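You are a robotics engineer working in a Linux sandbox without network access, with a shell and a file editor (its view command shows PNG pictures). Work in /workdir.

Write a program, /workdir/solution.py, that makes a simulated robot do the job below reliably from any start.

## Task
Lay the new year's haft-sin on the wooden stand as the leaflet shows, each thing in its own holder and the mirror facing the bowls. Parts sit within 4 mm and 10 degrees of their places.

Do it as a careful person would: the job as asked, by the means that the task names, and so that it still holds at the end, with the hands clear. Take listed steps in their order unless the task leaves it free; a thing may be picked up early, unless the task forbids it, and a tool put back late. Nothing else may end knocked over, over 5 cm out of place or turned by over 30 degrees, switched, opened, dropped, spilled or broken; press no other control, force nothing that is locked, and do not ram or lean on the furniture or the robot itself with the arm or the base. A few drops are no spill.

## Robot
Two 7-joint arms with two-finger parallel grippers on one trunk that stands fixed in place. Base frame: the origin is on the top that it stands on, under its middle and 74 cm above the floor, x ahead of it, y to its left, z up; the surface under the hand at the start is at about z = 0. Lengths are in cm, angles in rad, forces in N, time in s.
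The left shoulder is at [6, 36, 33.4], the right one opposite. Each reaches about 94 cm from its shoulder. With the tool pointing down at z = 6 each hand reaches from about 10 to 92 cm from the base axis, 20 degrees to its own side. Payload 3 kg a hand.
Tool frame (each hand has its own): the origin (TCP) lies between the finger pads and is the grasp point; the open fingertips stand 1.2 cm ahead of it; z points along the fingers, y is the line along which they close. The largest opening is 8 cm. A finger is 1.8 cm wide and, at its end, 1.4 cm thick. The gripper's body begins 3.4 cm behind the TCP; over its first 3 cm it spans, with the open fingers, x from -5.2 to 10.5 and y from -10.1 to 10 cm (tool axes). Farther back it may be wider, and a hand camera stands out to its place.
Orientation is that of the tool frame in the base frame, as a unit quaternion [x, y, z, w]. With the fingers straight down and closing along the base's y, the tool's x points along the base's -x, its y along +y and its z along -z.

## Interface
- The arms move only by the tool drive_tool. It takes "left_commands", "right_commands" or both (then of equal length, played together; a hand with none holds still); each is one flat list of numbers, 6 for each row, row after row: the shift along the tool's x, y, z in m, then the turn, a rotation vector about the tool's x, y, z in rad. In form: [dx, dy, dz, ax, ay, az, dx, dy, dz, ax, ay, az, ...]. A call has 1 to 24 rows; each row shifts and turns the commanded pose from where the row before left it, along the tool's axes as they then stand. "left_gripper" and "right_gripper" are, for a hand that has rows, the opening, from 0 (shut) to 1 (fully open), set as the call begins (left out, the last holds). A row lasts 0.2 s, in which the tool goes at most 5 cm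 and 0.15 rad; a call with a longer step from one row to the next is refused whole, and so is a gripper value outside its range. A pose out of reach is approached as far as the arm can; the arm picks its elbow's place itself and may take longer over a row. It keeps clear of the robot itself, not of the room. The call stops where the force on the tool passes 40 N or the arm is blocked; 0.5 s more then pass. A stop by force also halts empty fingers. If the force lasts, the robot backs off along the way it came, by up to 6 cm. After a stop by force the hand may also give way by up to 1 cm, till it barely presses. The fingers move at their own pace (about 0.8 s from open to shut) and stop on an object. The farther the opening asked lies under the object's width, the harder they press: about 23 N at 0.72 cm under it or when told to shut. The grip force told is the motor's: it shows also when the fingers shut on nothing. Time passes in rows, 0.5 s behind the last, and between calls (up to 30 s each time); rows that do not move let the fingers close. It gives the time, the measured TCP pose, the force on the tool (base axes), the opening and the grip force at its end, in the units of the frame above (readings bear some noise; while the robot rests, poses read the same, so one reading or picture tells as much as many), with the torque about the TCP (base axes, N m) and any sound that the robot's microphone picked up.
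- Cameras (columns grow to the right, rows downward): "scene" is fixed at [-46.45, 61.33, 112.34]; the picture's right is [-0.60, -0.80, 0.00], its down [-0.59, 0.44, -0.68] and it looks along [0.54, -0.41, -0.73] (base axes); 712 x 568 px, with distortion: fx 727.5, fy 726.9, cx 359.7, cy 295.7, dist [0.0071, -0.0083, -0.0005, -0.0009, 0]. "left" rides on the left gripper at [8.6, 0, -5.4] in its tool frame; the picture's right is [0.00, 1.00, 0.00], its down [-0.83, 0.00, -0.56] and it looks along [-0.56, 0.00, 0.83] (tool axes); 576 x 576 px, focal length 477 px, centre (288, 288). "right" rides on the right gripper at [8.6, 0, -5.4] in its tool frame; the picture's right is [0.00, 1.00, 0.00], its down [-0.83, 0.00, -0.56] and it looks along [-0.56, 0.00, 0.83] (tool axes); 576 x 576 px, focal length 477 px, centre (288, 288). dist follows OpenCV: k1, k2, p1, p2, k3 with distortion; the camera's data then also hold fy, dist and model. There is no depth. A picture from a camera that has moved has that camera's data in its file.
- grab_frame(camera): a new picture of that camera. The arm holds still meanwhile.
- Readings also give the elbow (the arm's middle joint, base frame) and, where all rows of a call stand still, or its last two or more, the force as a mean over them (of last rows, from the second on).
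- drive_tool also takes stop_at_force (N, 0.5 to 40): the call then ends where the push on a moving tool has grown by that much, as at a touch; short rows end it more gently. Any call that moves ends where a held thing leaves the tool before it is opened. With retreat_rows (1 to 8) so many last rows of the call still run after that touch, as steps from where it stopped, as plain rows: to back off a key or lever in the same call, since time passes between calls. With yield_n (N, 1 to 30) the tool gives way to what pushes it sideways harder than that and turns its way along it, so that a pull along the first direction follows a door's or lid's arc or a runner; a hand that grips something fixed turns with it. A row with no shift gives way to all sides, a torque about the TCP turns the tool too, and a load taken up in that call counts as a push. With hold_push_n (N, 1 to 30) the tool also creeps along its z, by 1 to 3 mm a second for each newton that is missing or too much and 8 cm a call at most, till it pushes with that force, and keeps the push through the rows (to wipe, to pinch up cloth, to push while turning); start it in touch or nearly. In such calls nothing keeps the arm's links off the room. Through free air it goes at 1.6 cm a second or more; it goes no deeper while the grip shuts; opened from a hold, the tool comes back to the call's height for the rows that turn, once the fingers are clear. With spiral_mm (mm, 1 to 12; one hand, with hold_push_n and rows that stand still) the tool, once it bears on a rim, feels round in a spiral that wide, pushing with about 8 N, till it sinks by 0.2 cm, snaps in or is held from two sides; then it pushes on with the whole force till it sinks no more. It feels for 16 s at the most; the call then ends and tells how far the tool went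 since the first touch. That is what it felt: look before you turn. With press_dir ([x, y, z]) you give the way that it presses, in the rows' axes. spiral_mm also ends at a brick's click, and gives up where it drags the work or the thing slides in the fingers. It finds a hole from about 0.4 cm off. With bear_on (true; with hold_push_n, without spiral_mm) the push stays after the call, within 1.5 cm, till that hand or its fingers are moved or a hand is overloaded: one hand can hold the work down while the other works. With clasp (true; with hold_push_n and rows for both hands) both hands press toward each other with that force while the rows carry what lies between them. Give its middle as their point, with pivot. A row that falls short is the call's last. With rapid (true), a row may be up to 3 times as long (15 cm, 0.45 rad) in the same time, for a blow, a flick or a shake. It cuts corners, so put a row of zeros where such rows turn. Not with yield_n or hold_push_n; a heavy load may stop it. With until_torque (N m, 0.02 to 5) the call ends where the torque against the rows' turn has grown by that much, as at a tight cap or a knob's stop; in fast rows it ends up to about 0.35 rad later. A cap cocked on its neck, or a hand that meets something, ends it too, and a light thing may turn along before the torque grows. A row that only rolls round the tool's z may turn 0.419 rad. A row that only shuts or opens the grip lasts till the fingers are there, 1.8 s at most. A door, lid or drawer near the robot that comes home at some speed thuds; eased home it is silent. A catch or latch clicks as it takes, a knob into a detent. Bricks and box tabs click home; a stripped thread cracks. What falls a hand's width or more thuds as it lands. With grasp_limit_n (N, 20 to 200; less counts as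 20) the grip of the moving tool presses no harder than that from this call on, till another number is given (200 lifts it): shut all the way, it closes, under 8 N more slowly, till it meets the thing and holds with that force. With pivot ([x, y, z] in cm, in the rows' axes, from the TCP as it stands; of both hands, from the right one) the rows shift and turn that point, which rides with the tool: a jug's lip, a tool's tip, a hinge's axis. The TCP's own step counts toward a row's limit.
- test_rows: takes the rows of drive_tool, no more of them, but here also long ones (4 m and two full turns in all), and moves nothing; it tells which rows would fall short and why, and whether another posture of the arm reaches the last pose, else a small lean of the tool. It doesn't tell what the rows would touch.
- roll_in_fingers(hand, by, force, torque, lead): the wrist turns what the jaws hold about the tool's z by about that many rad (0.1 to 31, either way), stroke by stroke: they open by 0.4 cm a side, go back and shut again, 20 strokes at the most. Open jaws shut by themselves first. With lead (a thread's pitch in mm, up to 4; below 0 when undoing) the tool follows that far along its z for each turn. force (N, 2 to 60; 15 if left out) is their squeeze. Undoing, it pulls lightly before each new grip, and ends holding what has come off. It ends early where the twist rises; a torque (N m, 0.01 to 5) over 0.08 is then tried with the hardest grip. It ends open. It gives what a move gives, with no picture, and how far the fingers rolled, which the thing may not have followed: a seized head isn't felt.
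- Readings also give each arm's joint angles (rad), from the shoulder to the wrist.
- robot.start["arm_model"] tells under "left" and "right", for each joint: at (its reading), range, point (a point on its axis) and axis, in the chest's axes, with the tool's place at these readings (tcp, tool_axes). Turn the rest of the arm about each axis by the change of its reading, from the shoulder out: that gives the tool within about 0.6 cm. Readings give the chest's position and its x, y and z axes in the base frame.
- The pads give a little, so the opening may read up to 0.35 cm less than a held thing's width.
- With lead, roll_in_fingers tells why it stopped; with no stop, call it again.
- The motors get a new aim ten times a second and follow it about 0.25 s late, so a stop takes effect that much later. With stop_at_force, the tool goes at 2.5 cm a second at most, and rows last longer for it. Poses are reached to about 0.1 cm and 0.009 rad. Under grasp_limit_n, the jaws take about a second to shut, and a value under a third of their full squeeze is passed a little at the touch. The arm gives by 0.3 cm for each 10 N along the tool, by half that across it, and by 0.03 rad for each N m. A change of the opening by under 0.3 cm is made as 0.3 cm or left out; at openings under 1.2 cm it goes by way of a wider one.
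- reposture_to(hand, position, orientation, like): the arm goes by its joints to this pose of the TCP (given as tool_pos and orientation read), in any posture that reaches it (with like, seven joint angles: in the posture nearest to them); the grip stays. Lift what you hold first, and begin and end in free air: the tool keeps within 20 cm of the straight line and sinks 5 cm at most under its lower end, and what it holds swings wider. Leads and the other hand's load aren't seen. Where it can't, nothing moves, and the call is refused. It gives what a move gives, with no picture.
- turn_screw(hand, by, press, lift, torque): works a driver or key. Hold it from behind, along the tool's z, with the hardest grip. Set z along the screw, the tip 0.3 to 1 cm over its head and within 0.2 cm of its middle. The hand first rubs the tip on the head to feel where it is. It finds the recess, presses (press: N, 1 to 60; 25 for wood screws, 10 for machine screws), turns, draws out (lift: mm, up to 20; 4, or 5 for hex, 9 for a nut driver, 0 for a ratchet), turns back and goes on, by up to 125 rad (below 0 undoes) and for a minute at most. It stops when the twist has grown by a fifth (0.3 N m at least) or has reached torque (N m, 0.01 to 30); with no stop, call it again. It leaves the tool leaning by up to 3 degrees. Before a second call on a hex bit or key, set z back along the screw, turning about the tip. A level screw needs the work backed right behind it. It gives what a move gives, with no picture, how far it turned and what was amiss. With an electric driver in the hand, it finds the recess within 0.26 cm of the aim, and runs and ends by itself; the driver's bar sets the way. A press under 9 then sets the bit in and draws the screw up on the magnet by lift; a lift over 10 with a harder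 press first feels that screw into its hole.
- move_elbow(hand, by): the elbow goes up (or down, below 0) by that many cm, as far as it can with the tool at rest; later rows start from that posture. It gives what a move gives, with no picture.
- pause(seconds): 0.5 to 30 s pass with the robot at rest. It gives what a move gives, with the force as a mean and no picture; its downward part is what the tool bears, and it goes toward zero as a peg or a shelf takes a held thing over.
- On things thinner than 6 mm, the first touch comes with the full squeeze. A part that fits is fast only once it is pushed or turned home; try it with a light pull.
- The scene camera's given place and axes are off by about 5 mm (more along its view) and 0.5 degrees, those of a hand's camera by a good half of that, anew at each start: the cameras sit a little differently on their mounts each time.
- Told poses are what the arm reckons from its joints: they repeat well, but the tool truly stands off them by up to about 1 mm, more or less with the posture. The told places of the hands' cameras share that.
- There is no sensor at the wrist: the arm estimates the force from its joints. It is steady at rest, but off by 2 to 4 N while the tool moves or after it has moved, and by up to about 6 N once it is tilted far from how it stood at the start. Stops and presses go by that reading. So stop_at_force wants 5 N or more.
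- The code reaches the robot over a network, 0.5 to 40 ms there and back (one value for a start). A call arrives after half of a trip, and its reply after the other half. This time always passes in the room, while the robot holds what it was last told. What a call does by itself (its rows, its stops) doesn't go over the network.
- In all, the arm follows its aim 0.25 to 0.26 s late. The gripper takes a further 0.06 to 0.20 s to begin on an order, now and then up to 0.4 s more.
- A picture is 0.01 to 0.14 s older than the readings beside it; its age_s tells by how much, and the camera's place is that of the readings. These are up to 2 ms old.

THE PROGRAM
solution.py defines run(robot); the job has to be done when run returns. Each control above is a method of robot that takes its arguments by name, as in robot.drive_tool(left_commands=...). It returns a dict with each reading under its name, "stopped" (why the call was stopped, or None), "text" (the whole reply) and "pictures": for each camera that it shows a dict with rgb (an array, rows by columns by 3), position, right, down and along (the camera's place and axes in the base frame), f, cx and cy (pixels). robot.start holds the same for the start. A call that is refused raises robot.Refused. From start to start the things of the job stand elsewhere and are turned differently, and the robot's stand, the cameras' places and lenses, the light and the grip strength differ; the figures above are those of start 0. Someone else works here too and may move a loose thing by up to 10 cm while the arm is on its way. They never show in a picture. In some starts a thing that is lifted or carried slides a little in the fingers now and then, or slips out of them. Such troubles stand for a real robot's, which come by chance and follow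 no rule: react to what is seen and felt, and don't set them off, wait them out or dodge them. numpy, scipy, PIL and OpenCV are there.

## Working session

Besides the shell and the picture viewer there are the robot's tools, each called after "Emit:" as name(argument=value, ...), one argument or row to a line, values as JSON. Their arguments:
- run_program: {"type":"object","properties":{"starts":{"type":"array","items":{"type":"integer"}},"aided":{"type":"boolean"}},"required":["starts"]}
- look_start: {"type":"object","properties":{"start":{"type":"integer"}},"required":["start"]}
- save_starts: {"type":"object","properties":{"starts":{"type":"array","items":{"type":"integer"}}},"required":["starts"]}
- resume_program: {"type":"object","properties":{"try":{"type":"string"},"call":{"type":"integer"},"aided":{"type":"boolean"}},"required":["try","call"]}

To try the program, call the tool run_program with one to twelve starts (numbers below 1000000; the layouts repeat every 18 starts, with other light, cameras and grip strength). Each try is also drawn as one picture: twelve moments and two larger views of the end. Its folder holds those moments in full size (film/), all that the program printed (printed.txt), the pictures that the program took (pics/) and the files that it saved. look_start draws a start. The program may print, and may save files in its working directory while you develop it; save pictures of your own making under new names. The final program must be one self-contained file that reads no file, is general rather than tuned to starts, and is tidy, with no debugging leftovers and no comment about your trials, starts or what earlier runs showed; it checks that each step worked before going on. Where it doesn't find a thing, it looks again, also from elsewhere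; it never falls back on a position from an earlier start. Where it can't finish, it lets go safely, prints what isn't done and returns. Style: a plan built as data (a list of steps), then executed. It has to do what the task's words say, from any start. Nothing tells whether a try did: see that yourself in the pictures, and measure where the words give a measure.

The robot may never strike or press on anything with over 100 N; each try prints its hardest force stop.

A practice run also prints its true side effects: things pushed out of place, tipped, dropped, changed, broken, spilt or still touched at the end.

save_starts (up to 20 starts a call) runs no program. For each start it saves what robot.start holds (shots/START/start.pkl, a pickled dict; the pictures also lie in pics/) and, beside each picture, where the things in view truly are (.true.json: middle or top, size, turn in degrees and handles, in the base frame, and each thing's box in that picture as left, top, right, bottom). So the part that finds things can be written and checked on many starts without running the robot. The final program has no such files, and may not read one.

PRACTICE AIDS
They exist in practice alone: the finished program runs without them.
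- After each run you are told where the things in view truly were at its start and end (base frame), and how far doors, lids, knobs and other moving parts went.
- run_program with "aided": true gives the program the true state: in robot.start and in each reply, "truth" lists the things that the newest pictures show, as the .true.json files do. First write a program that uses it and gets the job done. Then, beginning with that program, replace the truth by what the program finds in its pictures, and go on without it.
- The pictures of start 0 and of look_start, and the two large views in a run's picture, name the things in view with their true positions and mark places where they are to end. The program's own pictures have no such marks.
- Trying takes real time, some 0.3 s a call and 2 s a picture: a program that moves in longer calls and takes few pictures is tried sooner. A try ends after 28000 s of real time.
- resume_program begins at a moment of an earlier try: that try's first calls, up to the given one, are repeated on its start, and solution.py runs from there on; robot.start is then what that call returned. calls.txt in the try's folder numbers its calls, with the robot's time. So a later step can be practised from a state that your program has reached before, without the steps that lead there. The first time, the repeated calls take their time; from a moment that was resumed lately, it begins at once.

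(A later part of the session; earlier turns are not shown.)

```bash
cd /workdir/dev; cat p2_arm.py; cat build.sh; cat ../solution.py
```

```text
# ------------------------------------------------------------------------------ the arms

CAMERA_AT = np.array([8.6, 0.0, -5.45])
CAMERA_ALONG = np.array([-0.562, 0.0, 0.827])
HAND_BODY = np.vstack([
    grid([-1.9, 1.9], np.linspace(-10, 10, 15), [-3.5, -6.5, -10.2]),
    grid([0], np.linspace(-10.1, 10.1, 15), [-3.4]),
    grid([-5.2, -2.8], [-1.6, 0, 1.6], [-4.4, -6.3, -8.2]),
    *[grid([x], [-1.4, 1.4], [z]) for x, z in ((7.6, -6.3), (9.8, -4.8), (11.3, -7.1), (9.1, -8.6))],
    grid([4, 6], [0], [-7.6]), circle(4.4, -11, count=10), circle(4.4, -14.5, count=10),
    grid([-3, 3], [-9, -6, 6, 9], [-11, -14.5])])
LINK_RADII = np.array([6.5, 6.5, 6.2, 6.2, 6.2, 6.0, 6.0, 6.2, 6.0, 5.2, 3.5, 6.0, 5.5, 5.0, 5.0, 5.0])
FOREARM = slice(7, None)           # the balls of LINK_RADII that could meet the arm's own foot
JOINT_MARGIN = 0.06


def finger_points(gap):
    """Points round both fingers in the tool's frame at this opening."""
    cuts = [grid([-half, half], gap / 2 + np.array([inner, outer]), [z])
            for z, half, inner, outer in ((1.2, 0.9, 0, 1.35), (0.2, 0.9, 0, 1.5), (-0.8, 0.9, 0, 1.7),
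                                          (-2.0, 1.05, 0.6, 2.5), (-3.2, 1.05, 0.6, 2.65))]
    one = np.vstack(cuts)
    return np.vstack([one, one * (1, -1, 1)])


def hand_points(gap):
    return np.vstack([HAND_BODY, finger_points(gap)])


class Chain:
    """Kinematics of one arm, for many postures at once."""

    def __init__(self, start, side):
        model = start["arm_model"][side]
        axes, origin = np.array(start["chest axes"]).T, np.array(start["chest position"])
        self.zero, self.limits = np.array(model["at"]), np.array(model["range"])
        self.points = np.array(model["point"]) @ axes.T + origin
        self.axes = np.array(model["axis"]) @ axes.T
        self.axes /= np.linalg.norm(self.axes, axis=1, keepdims=True)
        self.cross = np.array([np.cross(np.eye(3), axis) for axis in self.axes])
        self.tool = pose(axes @ model["tcp"] + origin,
                         Rotation.from_matrix(axes @ np.array(model["tool_axes"]).T).as_rotvec())
        self.shoulder = self.points[0]
        foot = self.shoulder[:2]
        self.foot = [post(7.5, (0, 14), foot), post(6.2, (0, self.shoulder[2]), foot),
                     box(foot[0] + np.array([-16, 2]), foot[1] + np.array([-9.5, 9.5]), (0, 9))]

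    def forward(self, q):
        """The tool's poses, and each joint's point and axis."""
        frame = np.tile(np.eye(4), (len(q), 1, 1))
        points, axes = np.empty((2, len(q), 7, 3))
        for i, (point, axis, cross) in enumerate(zip(self.points, self.axes, self.cross)):
            points[:, i] = frame[:, :3, :3] @ point + frame[:, :3, 3]
            axes[:, i] = frame[:, :3, :3] @ axis
            angle = (q[:, i] - self.zero[i])[:, None, None]
            joint = np.tile(np.eye(4), (len(q), 1, 1))
            joint[:, :3, :3] += np.sin(angle) * cross + (1 - np.cos(angle)) * (cross @ cross)
            joint[:, :3, 3] = point - joint[:, :3, :3] @ point
            frame = frame @ joint
        return frame @ self.tool, points, axes

    def balls(self, q):
        """The tool's poses and the centres of the balls (LINK_RADII) that cover the links."""
        tool, points, axes = self.forward(q)
        shoulder, upper, elbow, wrist, last = (points[:, i] for i in (1, 2, 3, 5, 6))
        back = axes[:, 4] * np.sign((axes[:, 4] * (elbow - wrist)).sum(1, keepdims=True))
        side, ahead = axes[:, 5] * np.sign(self.shoulder[1]), tool[:, :3, 2]
        centres = [shoulder + 7 * axes[:, 1], shoulder - 7 * axes[:, 1],
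                   *[shoulder + part * (upper - shoulder) for part in (0.35, 0.55, 0.75)],
                   elbow + 5.5 * axes[:, 3], elbow - 5.5 * axes[:, 3],
                   wrist + 30 * back, wrist + 22 * back, wrist + 16 * back + 5 * side,
                   wrist + 9 * back + 9 * side, wrist + 7 * side, wrist,
                   last - 4.5 * ahead, last, last + 5 * ahead]
        return tool, np.stack(centres, 1)

    def strain(self, q):
        """Grows steeply as joints near their limits, and mildly as the elbow swings out."""
        share = (q - self.limits.mean(1)) / (np.ptp(self.limits, axis=1) / 2)
        return (share ** 10).sum(-1) + 0.15 * q[..., 2] ** 2

    def step(self, q, target, relax=0.0):
        """One least step of the joints towards the targets; gives it and the miss before it."""
        tool, points, axes = self.forward(q)
        twist = Rotation.from_matrix(target[:, :3, :3] @ np.swapaxes(tool[:, :3, :3], 1, 2))
        miss = np.c_[(target[:, :3, 3] - tool[:, :3, 3]) / 40, twist.as_rotvec()]
        jacobian = np.concatenate([np.cross(axes, tool[:, None, :3, 3] - points) / 40, axes], 2)
        low, high = self.limits[:, 0] + JOINT_MARGIN, self.limits[:, 1] - JOINT_MARGIN
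        share = (q - self.limits.mean(1)) / (np.ptp(self.limits, axis=1) / 2)
        wish = -relax * (3 * share ** 9 + 0.3 * q * np.eye(7)[2])
        free = np.ones_like(q)
        for _ in range(2):
            usable = jacobian * free[..., None]
            gram = np.swapaxes(usable, 1, 2) @ usable + 1e-3 * np.eye(6)
            left = miss - (wish[:, None] @ usable)[:, 0]
            change = wish * free + (usable @ np.linalg.solve(gram, left[..., None]))[..., 0]
            free = free * np.where((q + change < low) | (q + change > high), 0.05, 1)
        change /= np.maximum(1, np.abs(change).max(1, keepdims=True) / 0.5)
        return np.clip(q + change, low, high), 40 * np.linalg.norm(miss, axis=1)

    def postures(self, targets):
        """Easy postures that reach the targets: their target's index, and their joints."""
        toward = targets[:, :2, 3] - self.shoulder[:2]
        swing = np.arctan2(toward[:, 1], toward[:, 0]) * self.axes[0, 2]
        seeds = np.array([(0, 0, 0, 2.2, roll, 1.0, twist)
                          for roll in (0, 1.5, -1.5) for twist in (-2.4, 0.8)])
        q = (seeds + swing[:, None, None] * np.eye(7)[0]).reshape(-1, 7)
        index = np.repeat(np.arange(len(targets)), len(seeds))
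        for relax in [0.0] * 6 + [0.25] * 16 + [0.0] * 5:
            q, miss = self.step(q, targets[index], relax)
        kept = []
        for i in np.argsort(self.strain(q)):
            first = index[i] * len(seeds)
            twins = (k for k in kept if first <= k < first + len(seeds))
            if miss[i] < 0.1 and all(np.abs(q[i] - q[k]).max() > 0.8 for k in twins):
                kept.append(i)
        return index[kept], q[kept]

    def follow(self, q, paths):
        """The joints along paths (n, steps, 4, 4) of the tool, and whether they keep to them."""
        along, kept = [], np.ones(len(q), bool)
        for targets in np.swapaxes(paths, 0, 1):
            before = q
            for _ in range(4):
                q, miss = self.step(q, targets)
            kept &= (miss < 0.3) & (np.abs(q - before).max(1) < 1.0)
            along.append(q)
        return np.stack(along, 1), kept

    def link_clearance(self, q, solids):
        """How far the links keep from the solids, and the forearm and hand from the arm's foot."""
        tool, centres = self.balls(q.reshape(-1, 7))
        least = np.minimum(clearance(centres, solids, LINK_RADII),
                           clearance(centres[:, FOREARM], self.foot, LINK_RADII[FOREARM]))
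        hand = moved(tool, HAND_BODY[::3])
        to_links = np.linalg.norm(hand[:, :, None] - centres[:, None, :5], axis=3) - LINK_RADII[:5]
        least = np.minimum(least, np.minimum(to_links.min((1, 2)), clearance(hand, self.foot)))
        return least.reshape(q.shape[:-1])

    def solids(self, q):
        """The whole arm in this posture, as something for the other arm to keep clear of."""
        tool, centres = self.balls(q[None])
        hand = box((-5.5, 11.5), (-10.2, 10.2), (-15, 1.2)).at(tool[0])
        return self.foot + [hand] + [ball(*one) for one in zip(centres[0], LINK_RADII)]


class Arm:
    """One arm of the robot: its readings and its moves."""

    def __init__(self, robot, readings, side):
        self.robot, self.readings, self.side = robot, readings, side
        self.sign = 1 if side == "left" else -1
        self.chain = Chain(robot.start, side)
        self.camera_fix = np.eye(4)
        self.camera_mount = np.linalg.inv(self.tool) @ camera_frame(robot.start["pictures"][side])
        self.parked = np.array([-0.75, -0.45, 0, 2.0, 0, 1.6, -0.75])

    @property
    def tool(self):
        turn = Rotation.from_quat(self.readings[self.side + "_orientation"]).as_rotvec()
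        return pose(self.readings[self.side + "_tool_pos"], turn)

    @property
    def joints(self):
        return np.array(self.readings[self.side + "_joint angles"])

    @property
    def gap(self):
        return self.readings[self.side + "_finger_gap"]

    def call(self, control, **arguments):
        reply = getattr(self.robot, control)(**arguments)
        self.readings.update(reply)
        return reply

    def rows(self, path, stride, swing):
        """Rows that take the tool through the poses, each no longer than stride and swing."""
        rows, at = [], self.tool
        for target in path:
            shift, turn = target[:3, 3] - at[:3, 3], turn_between(at, target)
            count = int(max(np.linalg.norm(shift) / stride, np.linalg.norm(turn) / swing)) + 1
            for _ in range(count):
                rows.append([*(shift / count @ at[:3, :3] / 100), *(turn / count)])
                at = shifted(at @ pose(turn=turn / count), shift / count)
        return np.array(rows)

    def drive(self, path, stride=4.0, swing=0.13, **options):
        """Move the tool through the poses; gives the reason if the robot stopped on the way."""
        rows = self.rows(path, stride, swing)
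        for part in np.array_split(rows, -(-len(rows) // 24)):
            reply = self.call("drive_tool", **{self.side + "_commands": part.ravel().tolist()}, **options)
            if reply["stopped"]:
                return reply["stopped"]
        return None

    def move(self, path, **options):
        """Move through free air; anything but arriving is trouble."""
        stopped = self.drive(path, **options)
        miss = np.linalg.norm(path[-1][:3, 3] - self.tool[:3, 3])
        if stopped or miss > 0.6:
            raise Trouble(f"the {self.side} hand did not arrive: {stopped or f'{miss:.1f} cm short'}")

    def can_follow(self, path):
        """Ask the robot whether its own joints would keep to the path."""
        rows = self.rows(path, stride=100, swing=2)
        reply = self.robot.test_rows(**{self.side + "_commands": rows.ravel().tolist()})
        return "fall short" not in reply["text"]

    def set_gap(self, gap):
        self.call("drive_tool", **{self.side + "_commands": [0.0] * 6,
                                   self.side + "_gripper": float(np.clip(gap / 8, 0, 1))})

    def reposture(self, q):
        tool = self.chain.forward(q[None])[0][0]
        try:
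            reply = self.call("reposture_to", hand=self.side, position=tool[:3, 3].tolist(),
                              orientation=Rotation.from_matrix(tool[:3, :3]).as_quat().tolist(),
                              like=q.tolist())
        except self.robot.Refused as refusal:
            raise Trouble(f"the {self.side} arm refused a posture: {refusal}") from None
        if reply["stopped"]:
            raise Trouble(f"the {self.side} arm was stopped: {reply['stopped']}")


def camera_frame(picture):
    out = pose(picture["position"])
    out[:3, :3] = np.array([picture["right"], picture["down"], picture["along"]]).T
    return out


def viewpoint(target, distance, yaw, lean):
    """The tool pose at which its camera looks at the target from this far."""
    tool = tool_pose([0, 0, 0, yaw, lean])
    return shifted(tool, np.array(target) - tool[:3, :3] @ (CAMERA_AT + distance * CAMERA_ALONG))


#!/bin/bash
cd /workdir/dev; cat p[0-9]_*.py > hs.py
import sys,pickle; sys.path.insert(0,'/workdir/dev')
from hs import *
def run(robot):
    rd=dict(robot.start); arms=[Arm(robot,rd,s) for s in('left','right')]; log=[]; truth={}
    def look(a,tag,t,d,y,l):
        i,q=a.chain.postures(viewpoint(t,d,y*a.sign*DEG,l*DEG)[None])
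        if not len(q): print('none',tag); return
        a.reposture(q[0]); a.call('pause',seconds=.5); r=robot.grab_frame(camera=a.side)
        log.append(dict(side=a.side,pic=r['pictures'][a.side],truth=r['truth'],tag=tag,tool=a.tool))
        for x in r['truth']: truth[x['name']]=x
    for a in arms: a.move([shifted(a.tool,UP*(42-a.tool[2,3]))])
    for a in sorted(arms,key=lambda a:-a.sign*a.tool[1,3]): a.reposture(a.parked)
    for a in arms:
        for t,d,y,l in [((50,52,0),58,10,-15),((18,56,0),55,40,-35),((18,18,0),55,0,-45),((50,16,0),58,0,-15)]:
            look(a,'survey',np.array(t)*(1,a.sign,1),d,y,l)
        sy=truth['wooden stand']['centre'][1] if 'wooden stand' in truth else truth['egg rest']['centre'][1]+31.5 if 'egg rest' in truth else 0
        for y,l in [(70,-22),(0,-5),(-90,-15),(-160,-28)]: look(a,'calib',(33,sy,2),42,y,l)
        a.reposture(a.parked)
    pickle.dump(log,open('views.pkl','wb'))
    print('ok',len(log),rd['time'])
```

```bash
cd /workdir/dev; cat vis.py; cat sheet.py; cat ba1.py; cat ba3.py
```

```text
import numpy as np, cv2
from scipy.spatial.transform import Rotation as Rot
from scipy.optimize import least_squares
class View:
    def __init__(s,pic,fix=np.zeros(6)):
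        s.pic=pic; s.f=pic['f']; s.c=np.array([pic['cx'],pic['cy']])-0.5
        s.A0=np.array([pic['right'],pic['down'],pic['along']]).T; s.C0=np.array(pic['position'])
        s.log=cv2.GaussianBlur(np.log(pic['rgb'].astype('f4')+20),(0,0),0.7); s.set(fix)
        s.free=np.ones(s.log.shape[:2],'f4'); s.free[405:,:135]=0; s.free[405:,445:]=0
    def set(s,fix):
        s.C=s.C0+s.A0@fix[:3]; s.A=s.A0@Rot.from_rotvec(fix[3:]).as_matrix()
    def proj(s,X):
        Q=(X-s.C)@s.A
        return Q[...,:2]/Q[...,2:]*s.f+s.c
    def at(s,im,uv):
        uv=uv.astype('f4'); return cv2.remap(im,uv[...,0],uv[...,1],cv2.INTER_LINEAR)
    def hull(s,X,step=4):
        uv=s.proj(X); i=cv2.convexHull(uv.astype('f4'),returnPoints=False)[:,0]; i=np.r_[i,i[0]]
        d=np.diff(uv[i],axis=0); l=np.linalg.norm(d,axis=1); cum=np.r_[0,np.cumsum(l)]
        t=np.arange(step/2,cum[-1],step); k=np.searchsorted(cum,t,'right')-1; w=((t-cum[k])/l[k])[:,None]
        n=np.c_[d[k,1],-d[k,0]]/l[k,None]
        return i[k],i[k+1],w,n
    def match(s,uv,n,reach):
        o=np.arange(-reach-1,reach+1.01,0.5)
        P=uv[:,None]+o[None,:,None]*n[:,None]
        prof=s.at(s.log,P); g=np.linalg.norm(prof[:,2:]-prof[:,:-2],axis=2); o=o[1:-1]
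        peak=(g[:,1:-1]>=g[:,:-2])&(g[:,1:-1]>g[:,2:])
        k=np.argmax(g[:,1:-1]*peak*np.exp(-.5*(o[1:-1]/reach*1.5)**2),1)+1; r=np.arange(len(uv))
        a,b,c=g[r,k-1],g[r,k],g[r,k+1]
        off=o[k]+0.25*(a-c)/np.minimum(a-2*b+c,-1e-6)
        ok=peak[r,k-1]&(b>0.04)&(s.at(s.free,P).min(1)>.99)
        return uv+off[:,None]*n,ok
PRIOR=[0.3]; XS=["jac"]
ANG=np.linspace(0,2*np.pi,64,endpoint=False)
def circ(x,y,z,r): return np.c_[x+r*np.cos(ANG),y+r*np.sin(ANG),z+0*ANG]
def lathe(x,y,prof): return np.vstack([circ(x,y,z,r) for r,z in prof])
def bundle(views,make,p,setv,reaches,verbose=True,step=4):
    # make(p) -> list of point sets; setv(p) sets the views' fixes
    for reach in reaches:
        setv(p); sets=make(p); M=[]
        off=np.cumsum([0]+[len(x) for x in sets])
        for v in views:
            I,J,W,N=[],[],[],[]
            for o,X in zip(off,sets):
                if ((X-v.C)@v.A[:,2]).min()<2: continue
                i,j,w,n=v.hull(X,step); I.append(i+o);J.append(j+o);W.append(w);N.append(n)
            I,J,W,N=map(np.concatenate,(I,J,W,N)); X=np.vstack(sets)
            q,ok=v.match(v.proj(X[I])*(1-W)+v.proj(X[J])*W,N,reach)
            M.append((I[ok],J[ok],W[ok],N[ok],q[ok]))
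        def res(p,split=False):
            setv(p); X=np.vstack(make(p))
            r=[((v.proj(X[I])*(1-W)+v.proj(X[J])*W-q)*N).sum(1) for v,(I,J,W,N,q) in zip(views,M)]
            return r if split else np.concatenate(r+[(p-p0)*PRIOR[0]])
        p0=p.copy()
        p=least_squares(res,p,loss='cauchy',f_scale=reach/4,max_nfev=8,x_scale=XS[0]).x
    if verbose: print('med abs res',[round(float(np.median(abs(r))),2) if len(r) else None for r in res(p,True)])
    setv(p); return p
def draw(v,sets,scale=1,crop=None):
    im=cv2.resize(v.pic['rgb'][:,:,::-1],None,fx=scale,fy=scale,interpolation=cv2.INTER_CUBIC)
    for X in sets:
        i,j,w,n=v.hull(X,3); uv=v.proj(X[i])*(1-w)+v.proj(X[j])*w
        for u in ((uv+.5)*scale-.5): cv2.circle(im,(int(round(u[0])),int(round(u[1]))),0 if scale<2 else 1,(255,0,255),-1)
    if crop is not None:
        uv=(v.proj(np.vstack(sets))*scale); c=(uv.min(0)+uv.max(0))/2
        im=cv2.getRectSubPix(im,(crop,crop),(float(int(c[0])),float(int(c[1]))))
    return im[::-1,::-1].copy()
import sys, cv2, numpy as np
# usage: sheet.py out cols scale rot files...
out,cols,scale,rot=sys.argv[1],int(sys.argv[2]),float(sys.argv[3]),int(sys.argv[4])
ims=[]
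for f in sys.argv[5:]:
    im=cv2.imread(f)
    if rot: im=im[::-1,::-1].copy()
    im=cv2.resize(im,(int(576*scale),int(576*scale)),interpolation=cv2.INTER_CUBIC if scale>1 else cv2.INTER_AREA)
    cv2.putText(im,f.split('/')[-1][:-4],(4,14),0,0.5,(0,255,255),1)
    ims.append(im)
while len(ims)%cols: ims.append(np.zeros_like(ims[0]))
cv2.imwrite(out,np.vstack([np.hstack(ims[i:i+cols]) for i in range(0,len(ims),cols)]))
import pickle,sys; sys.path.insert(0,'dev')
from vis import *
np.set_printoptions(precision=3,suppress=True,linewidth=150)
for s in range(4):
    d=pickle.load(open(f'shots/{s}/start.pkl','rb'))
    for h in ('left','right'):
        p=d['pictures'][h];R=Rot.from_quat(d[h+'_orientation']).as_matrix(); print(R.T@(p['position']-d[h+'_tool_pos']),R.T@p['along'],end=' ')
    print()
L=pickle.load(open('runs/004_start12/log.pkl','rb'))[:12]
V=[View(l['pic']) for l in L]
rings=np.array([[35,16.4,3.2,2.35,1.85],[34.5,8.6,2.3,2,1.65],[34.2,0,2.3,2,1.65],[34.5,-8.6,2.6,3,2.55],[35,-16.4,3.2,2.35,1.85],
 [27.5,16,2.3,2,1.65],[26.8,8,2.3,2,1.65],[26.4,0,2.3,2,1.65],[26.8,-8,2.3,2,1.65],[27.5,-16,2.3,2,1.65],[40.8,11.5,4.2,1.35,.95],[40.8,-11.5,4.2,1.35,.95]])
def rectp(x,y,z,a,b): return np.array([[x+i*a,y+j*b,z] for i,j in((1,1),(1,-1),(-1,-1),(-1,1))])
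def sets(r,sl):
    o=[]
    for x,y,z,a,b in r: o+=[circ(x,y,z,a),circ(x,y,z,b)]
    return o+[rectp(*sl[:3],*sl[3:5]),rectp(*sl[:3],*sl[5:7])]
sl=np.array([41,0,3.6,1.15,3.8,.45,3.05])
def setv(p):
    for i,v in enumerate(V): v.set(p[:6] if i<6 else p[6:12])
p=bundle(V,lambda p:sets(rings,sl),np.zeros(12),setv,[10,8,6,4,3]); print(p)
mk=lambda p:sets(p[12:72].reshape(12,5),p[72:])
p=bundle(V,mk,np.r_[p,rings.ravel(),sl],setv,[4,3,2,2,1.5,1.5],step=5)
print(p[:12]); print(p[12:72].reshape(12,5)); print(p[72:])
np.save('dev/ba1.npy',p)
cv2.imwrite('dev/a.png',np.hstack([draw(V[i],mk(p),1.5) for i in (1,8)]))
import pickle,sys; sys.path.insert(0,'dev')
from vis import *
np.set_printoptions(precision=2,suppress=True,linewidth=150)
fx=np.load('dev/ba1.npy'); FX={'right':fx[:6],'left':fx[6:12]}
A=pickle.load(open('runs/004_start12/log.pkl','rb')); Bq=pickle.load(open('runs/005_start12/log.pkl','rb'))
vw=lambda l:View(l['pic'],FX[l['cam']])
ims=[]; PRIOR[0]=2.0; XS[0]=1.0
def fit(name,items,shape,p,sc,reaches=(8,5,3,2,2,1.5)):
    # items: (view, x,y,z0); each view gets own small shift across its line of sight
    V=[i[0] for i in items]; n=len(p); off=np.zeros((len(V),2)); p=np.array(p,float)
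    class W(View):
        def __init__(s,v,base): s.__dict__.update(v.__dict__); s.Cb=v.C-np.array(base); s.C=s.Cb.copy()
    Ws=[W(i[0],i[1:]) for i in items]
    def setv(q):
        for k,w in enumerate(Ws): w.C=w.Cb+w.A[:,:2]@(q[n+2*k:n+2*k+2]*0.3)
    q=bundle(Ws,lambda q:shape(q[:n]),np.r_[p,off.ravel()],setv,reaches,step=2)
    print(name,q[:n],'shifts',q[n:]*.3)
    for w,s in zip(Ws[:3],sc): ims.append(draw(w,shape(q[:n]),s,300))
    return q[:n]
ez=[0,.3,.8,1.5,2.3,3.2,4,4.7,5.2,5.45]
fit('egg',[(vw(Bq[i]),49.9,-21.3,0) for i in (0,1,2)]+[(vw(A[i]),49.9,-21.3,0) for i in (1,8,19)],lambda p:[lathe(0,0,zip(p,ez))],[.9,1.3,1.7,2,2.1,2.0,1.7,1.25,.7,.2],(1.8,1.8,1.8))
az=[0,.3,.8,1.6,2.6,3.5,4.3,4.9,5.15]
fit('apple',[(vw(Bq[16]),45,15,29),(vw(Bq[17]),45,15,29),(vw(Bq[12]),32.4,43.1,0),(vw(A[15]),32.4,43.1,0)],lambda p:[lathe(0,0,zip(p,az))],[1.1,1.8,2.2,2.6,2.8,2.7,2.45,1.9,1.1],(2,2,1.5))
def bowl(p): return [lathe(0,0,[(p[0],p[1]),(p[2],1.6),(p[3],2.4),(p[4],3.2),(p[5],p[6])]),circ(0,0,p[6],p[5]),circ(0,0,3.6,p[7])]
fit('bowl',[(vw(Bq[23]),29.3,29.1,0),(vw(Bq[4]),16.8,-20.5,0),(vw(Bq[3]),9.9,8.1,0),(vw(Bq[24]),29.3,29.1,0),(vw(Bq[5]),29.3,29.1,0),(vw(A[15]),29.3,29.1,0),(vw(A[16]),9.9,8.1,0)],bowl,[1.6,.9,2.25,2.6,2.75,2.78,3.5,2.55],(3,1.8,2),(4,3,2,2,1.5))
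def mir(p):
    o=[(p[0],p[1]),(p[0],p[2]),(p[3],p[4]),(p[5],15.3),(0,p[6])]
    return [np.array([[s*x,t,z] for x,z in o for s in(1,-1) for t in(-.4,.4)]),np.array([[s*p[7],t,z] for s in(1,-1) for t in(-p[8],p[8]) for z in(0,p[1])])]
fit('mirror',[(vw(Bq[23]),45,15,32-14.4)],mir,[5.2,2.3,11.4,4.1,13.5,1.8,16.6,3,.4],(1.0,),(4,3,2,1.5))
Rz=Rot.from_euler('z',-111,degrees=True).as_matrix()
fit('mirror2',[(vw(A[i]),55.1,20.1,.8) for i in(17,18,19,20)],lambda p:[mir(p)[0]@Rz.T],[5.2,2.3,11.4,4.1,13.5,1.8,16.6,3,.4],(1.0,1),(4,3,2,1.5))
fit('candle',[(vw(Bq[30]),45,15,32-8.5),(vw(Bq[26]),50,15.2,.8),(vw(A[17]),50,15.2,.8),(vw(A[18]),54.7,27.3,.8)],lambda p:[lathe(0,0,[(p[0],0),(p[0],p[1]),(p[2],p[3])])],[.88,8.5,.25,11],(1.2,),(4,3,2,1.5))
while len(ims)%5: ims.append(0*ims[0])
cv2.imwrite('dev/a.png',np.vstack([np.hstack(ims[i:i+5]) for i in range(0,len(ims),5)]))
def tri(obs):
    M=np.zeros((3,3));b=np.zeros(3)
    for v,u,w,s in obs:
        d=v.A@np.array([(575.5-u/s-v.c[0])/v.f,(575.5-w/s-v.c[1])/v.f,1]); d/=np.linalg.norm(d); P=np.eye(3)-np.outer(d,d); M+=P;b+=P@v.C
    return np.linalg.solve(M,b)
def onz(v,u,w,s,z):
    d=v.A@np.array([(575.5-u/s-v.c[0])/v.f,(575.5-w/s-v.c[1])/v.f,1]); return v.C+d*(z-v.C[2])/d[2]
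print('table far-left corner',onz(vw(A[12]),555,577,1.1,0),'far edge',onz(vw(A[18]),10,1475-1266,1.1,0),onz(vw(A[18]),440,1395-1266,1.1,0),'rear edge',onz(vw(A[16]),700-633,1070-633,1.1,0))
print('bracket corners',tri([(vw(A[16]),1018-633,940-633,1.1),(vw(Bq[3]),1254-1035,68,.6)]),tri([(vw(A[16]),980-633,988-633,1.1),(vw(Bq[3]),1176-1035,70,.6)]),'pole foot',tri([(vw(A[16]),925-633,905-633,1.1),(vw(Bq[3]),1201-1035,18,.6)]))
print('leaflet foot',onz(vw(A[17]),1840-1266,993-633,1.1,0),onz(vw(A[18]),580,1537-1266,1.1,0),onz(vw(A[18]),453,1397-1266,1.1,0))
print('base L',[onz(vw(A[15]),u,w-633,1.1,0) for u,w in((375,1020),(340,1055),(280,1066),(190,985))])
```

```bash
cd /workdir/dev; cat > dump.py <<'EOF'
import pickle,sys,glob,cv2,numpy as np
def load(s):
    f=sorted(glob.glob(f'/workdir/runs/006_start{s}/views.pkl'))[0]
    return pickle.load(open(f,'rb'))
def sheet(ims,cols,scale,out,rot=True):
    ims=[cv2.resize(i[::-1,::-1] if rot else i,None,fx=scale,fy=scale,interpolation=cv2.INTER_AREA if scale<1 else cv2.INTER_CUBIC) for i in ims]
    h=max(i.shape[0] for i in ims); w=max(i.shape[1] for i in ims)
    rows=-(-len(ims)//cols); S=np.zeros((rows*h,cols*w,3),np.uint8)
    for k,i in enumerate(ims): S[k//cols*h:k//cols*h+i.shape[0],k%cols*w:k%cols*w+i.shape[1]]=i
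    cv2.imwrite(out,S[...,::-1])
if __name__=='__main__':
    L=load(int(sys.argv[1])); sheet([v['pic']['rgb'] for v in L],4,0.7,'a.png')
EOF
python3 dump.py 18; ls ../runs
```

```text
002_start1
003_start12
004_start12
005_start12
006_start18
006_start19
006_start20
006_start21
006_start22
006_start23
006_start24
006_start25
006_start26
006_start27
006_start28
006_start29
```

View /workdir/dev/a.png

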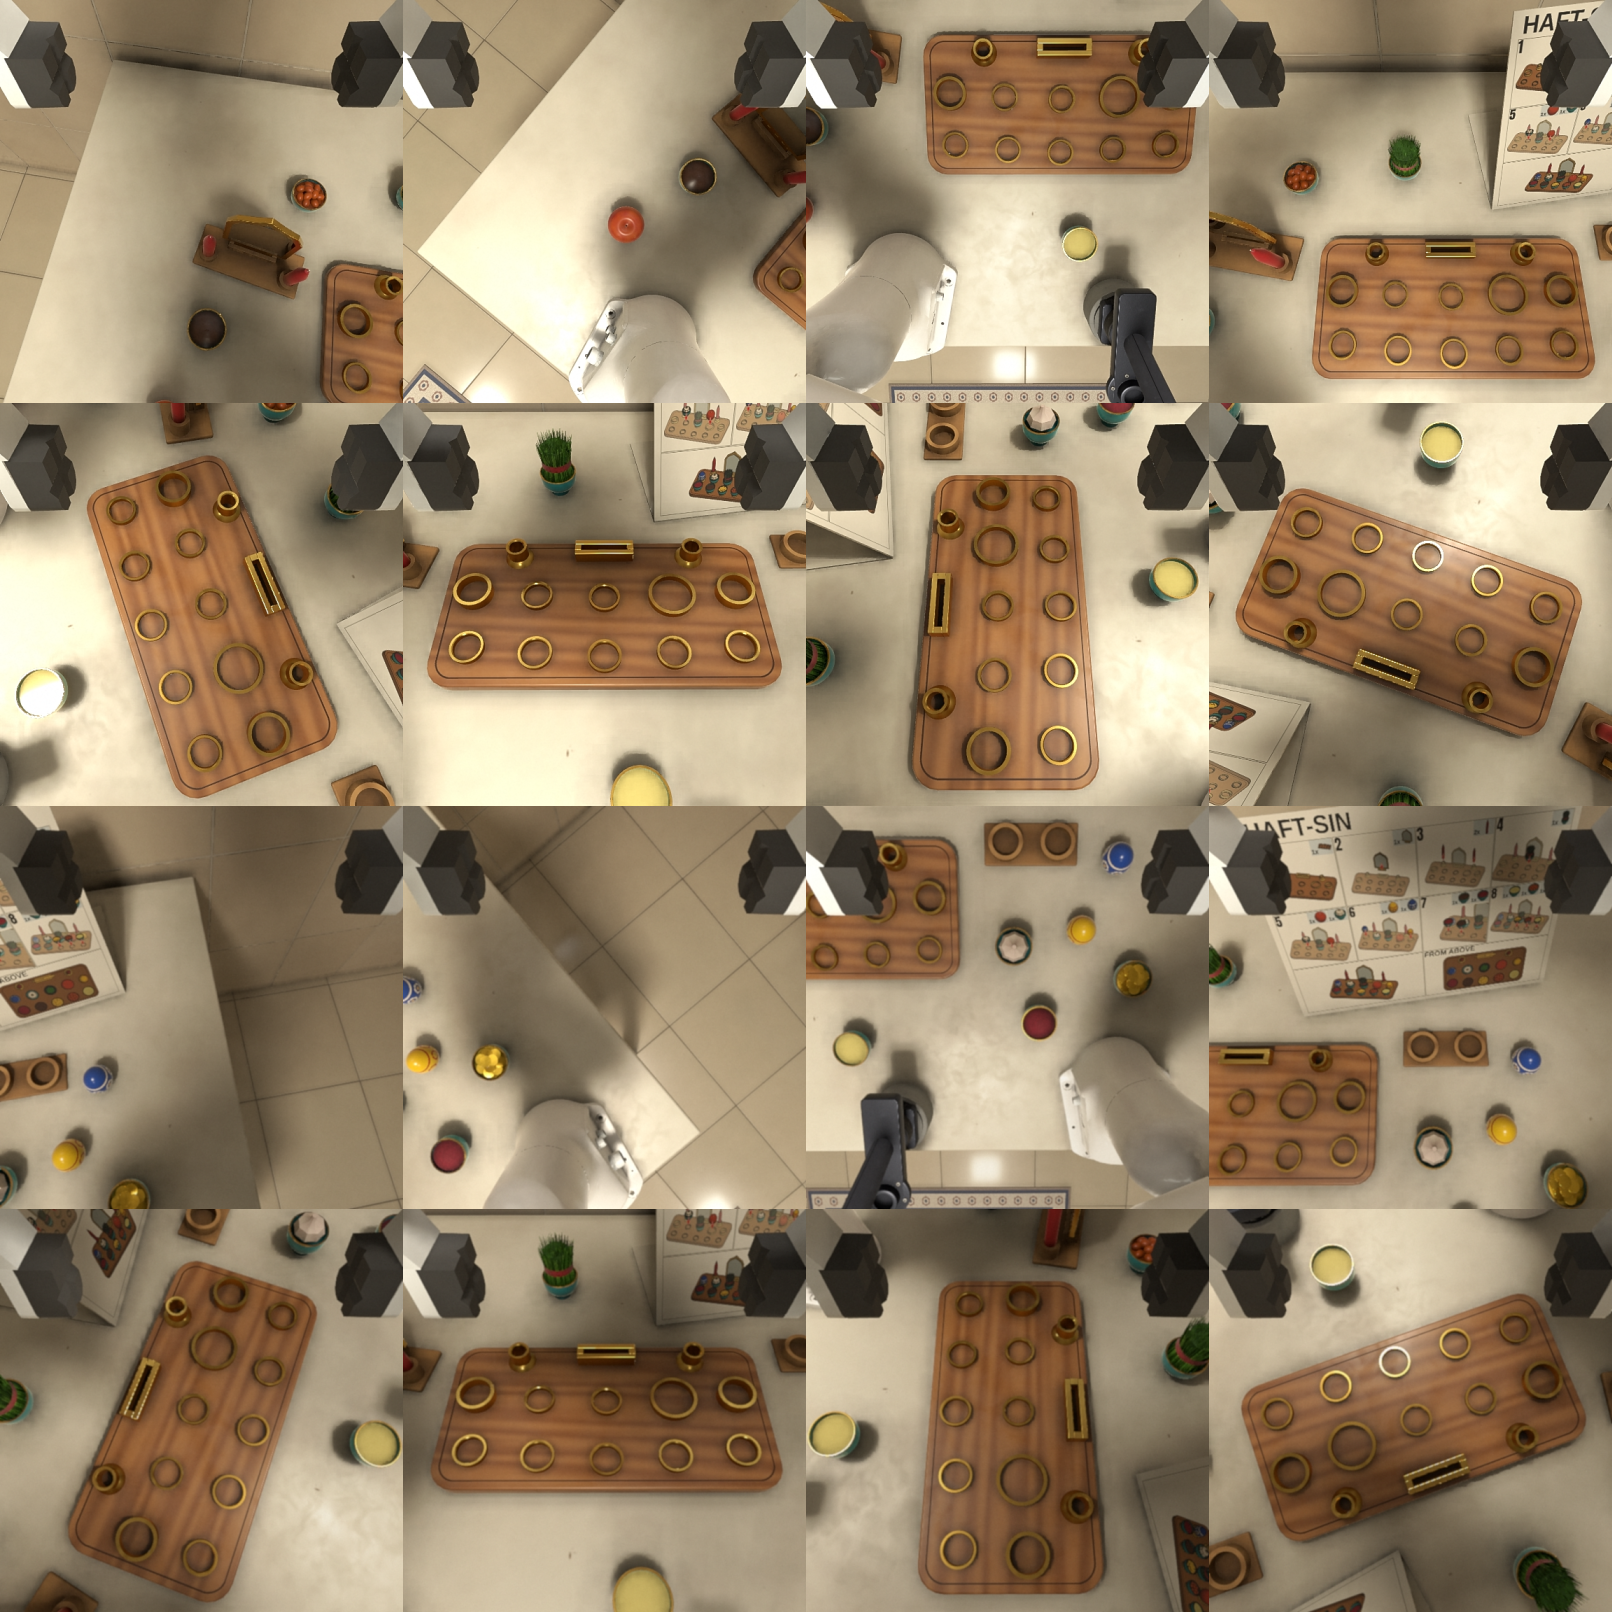

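```bash
cd /workdir/dev; python3 -c "
from dump import *
ims=[]
for s in range(18,30):
    L=load(s); ims+= [L[3]['pic']['rgb'],L[10]['pic']['rgb']]
sheet(ims,6,0.55,'a.png')"
```

```text
(no output)
```

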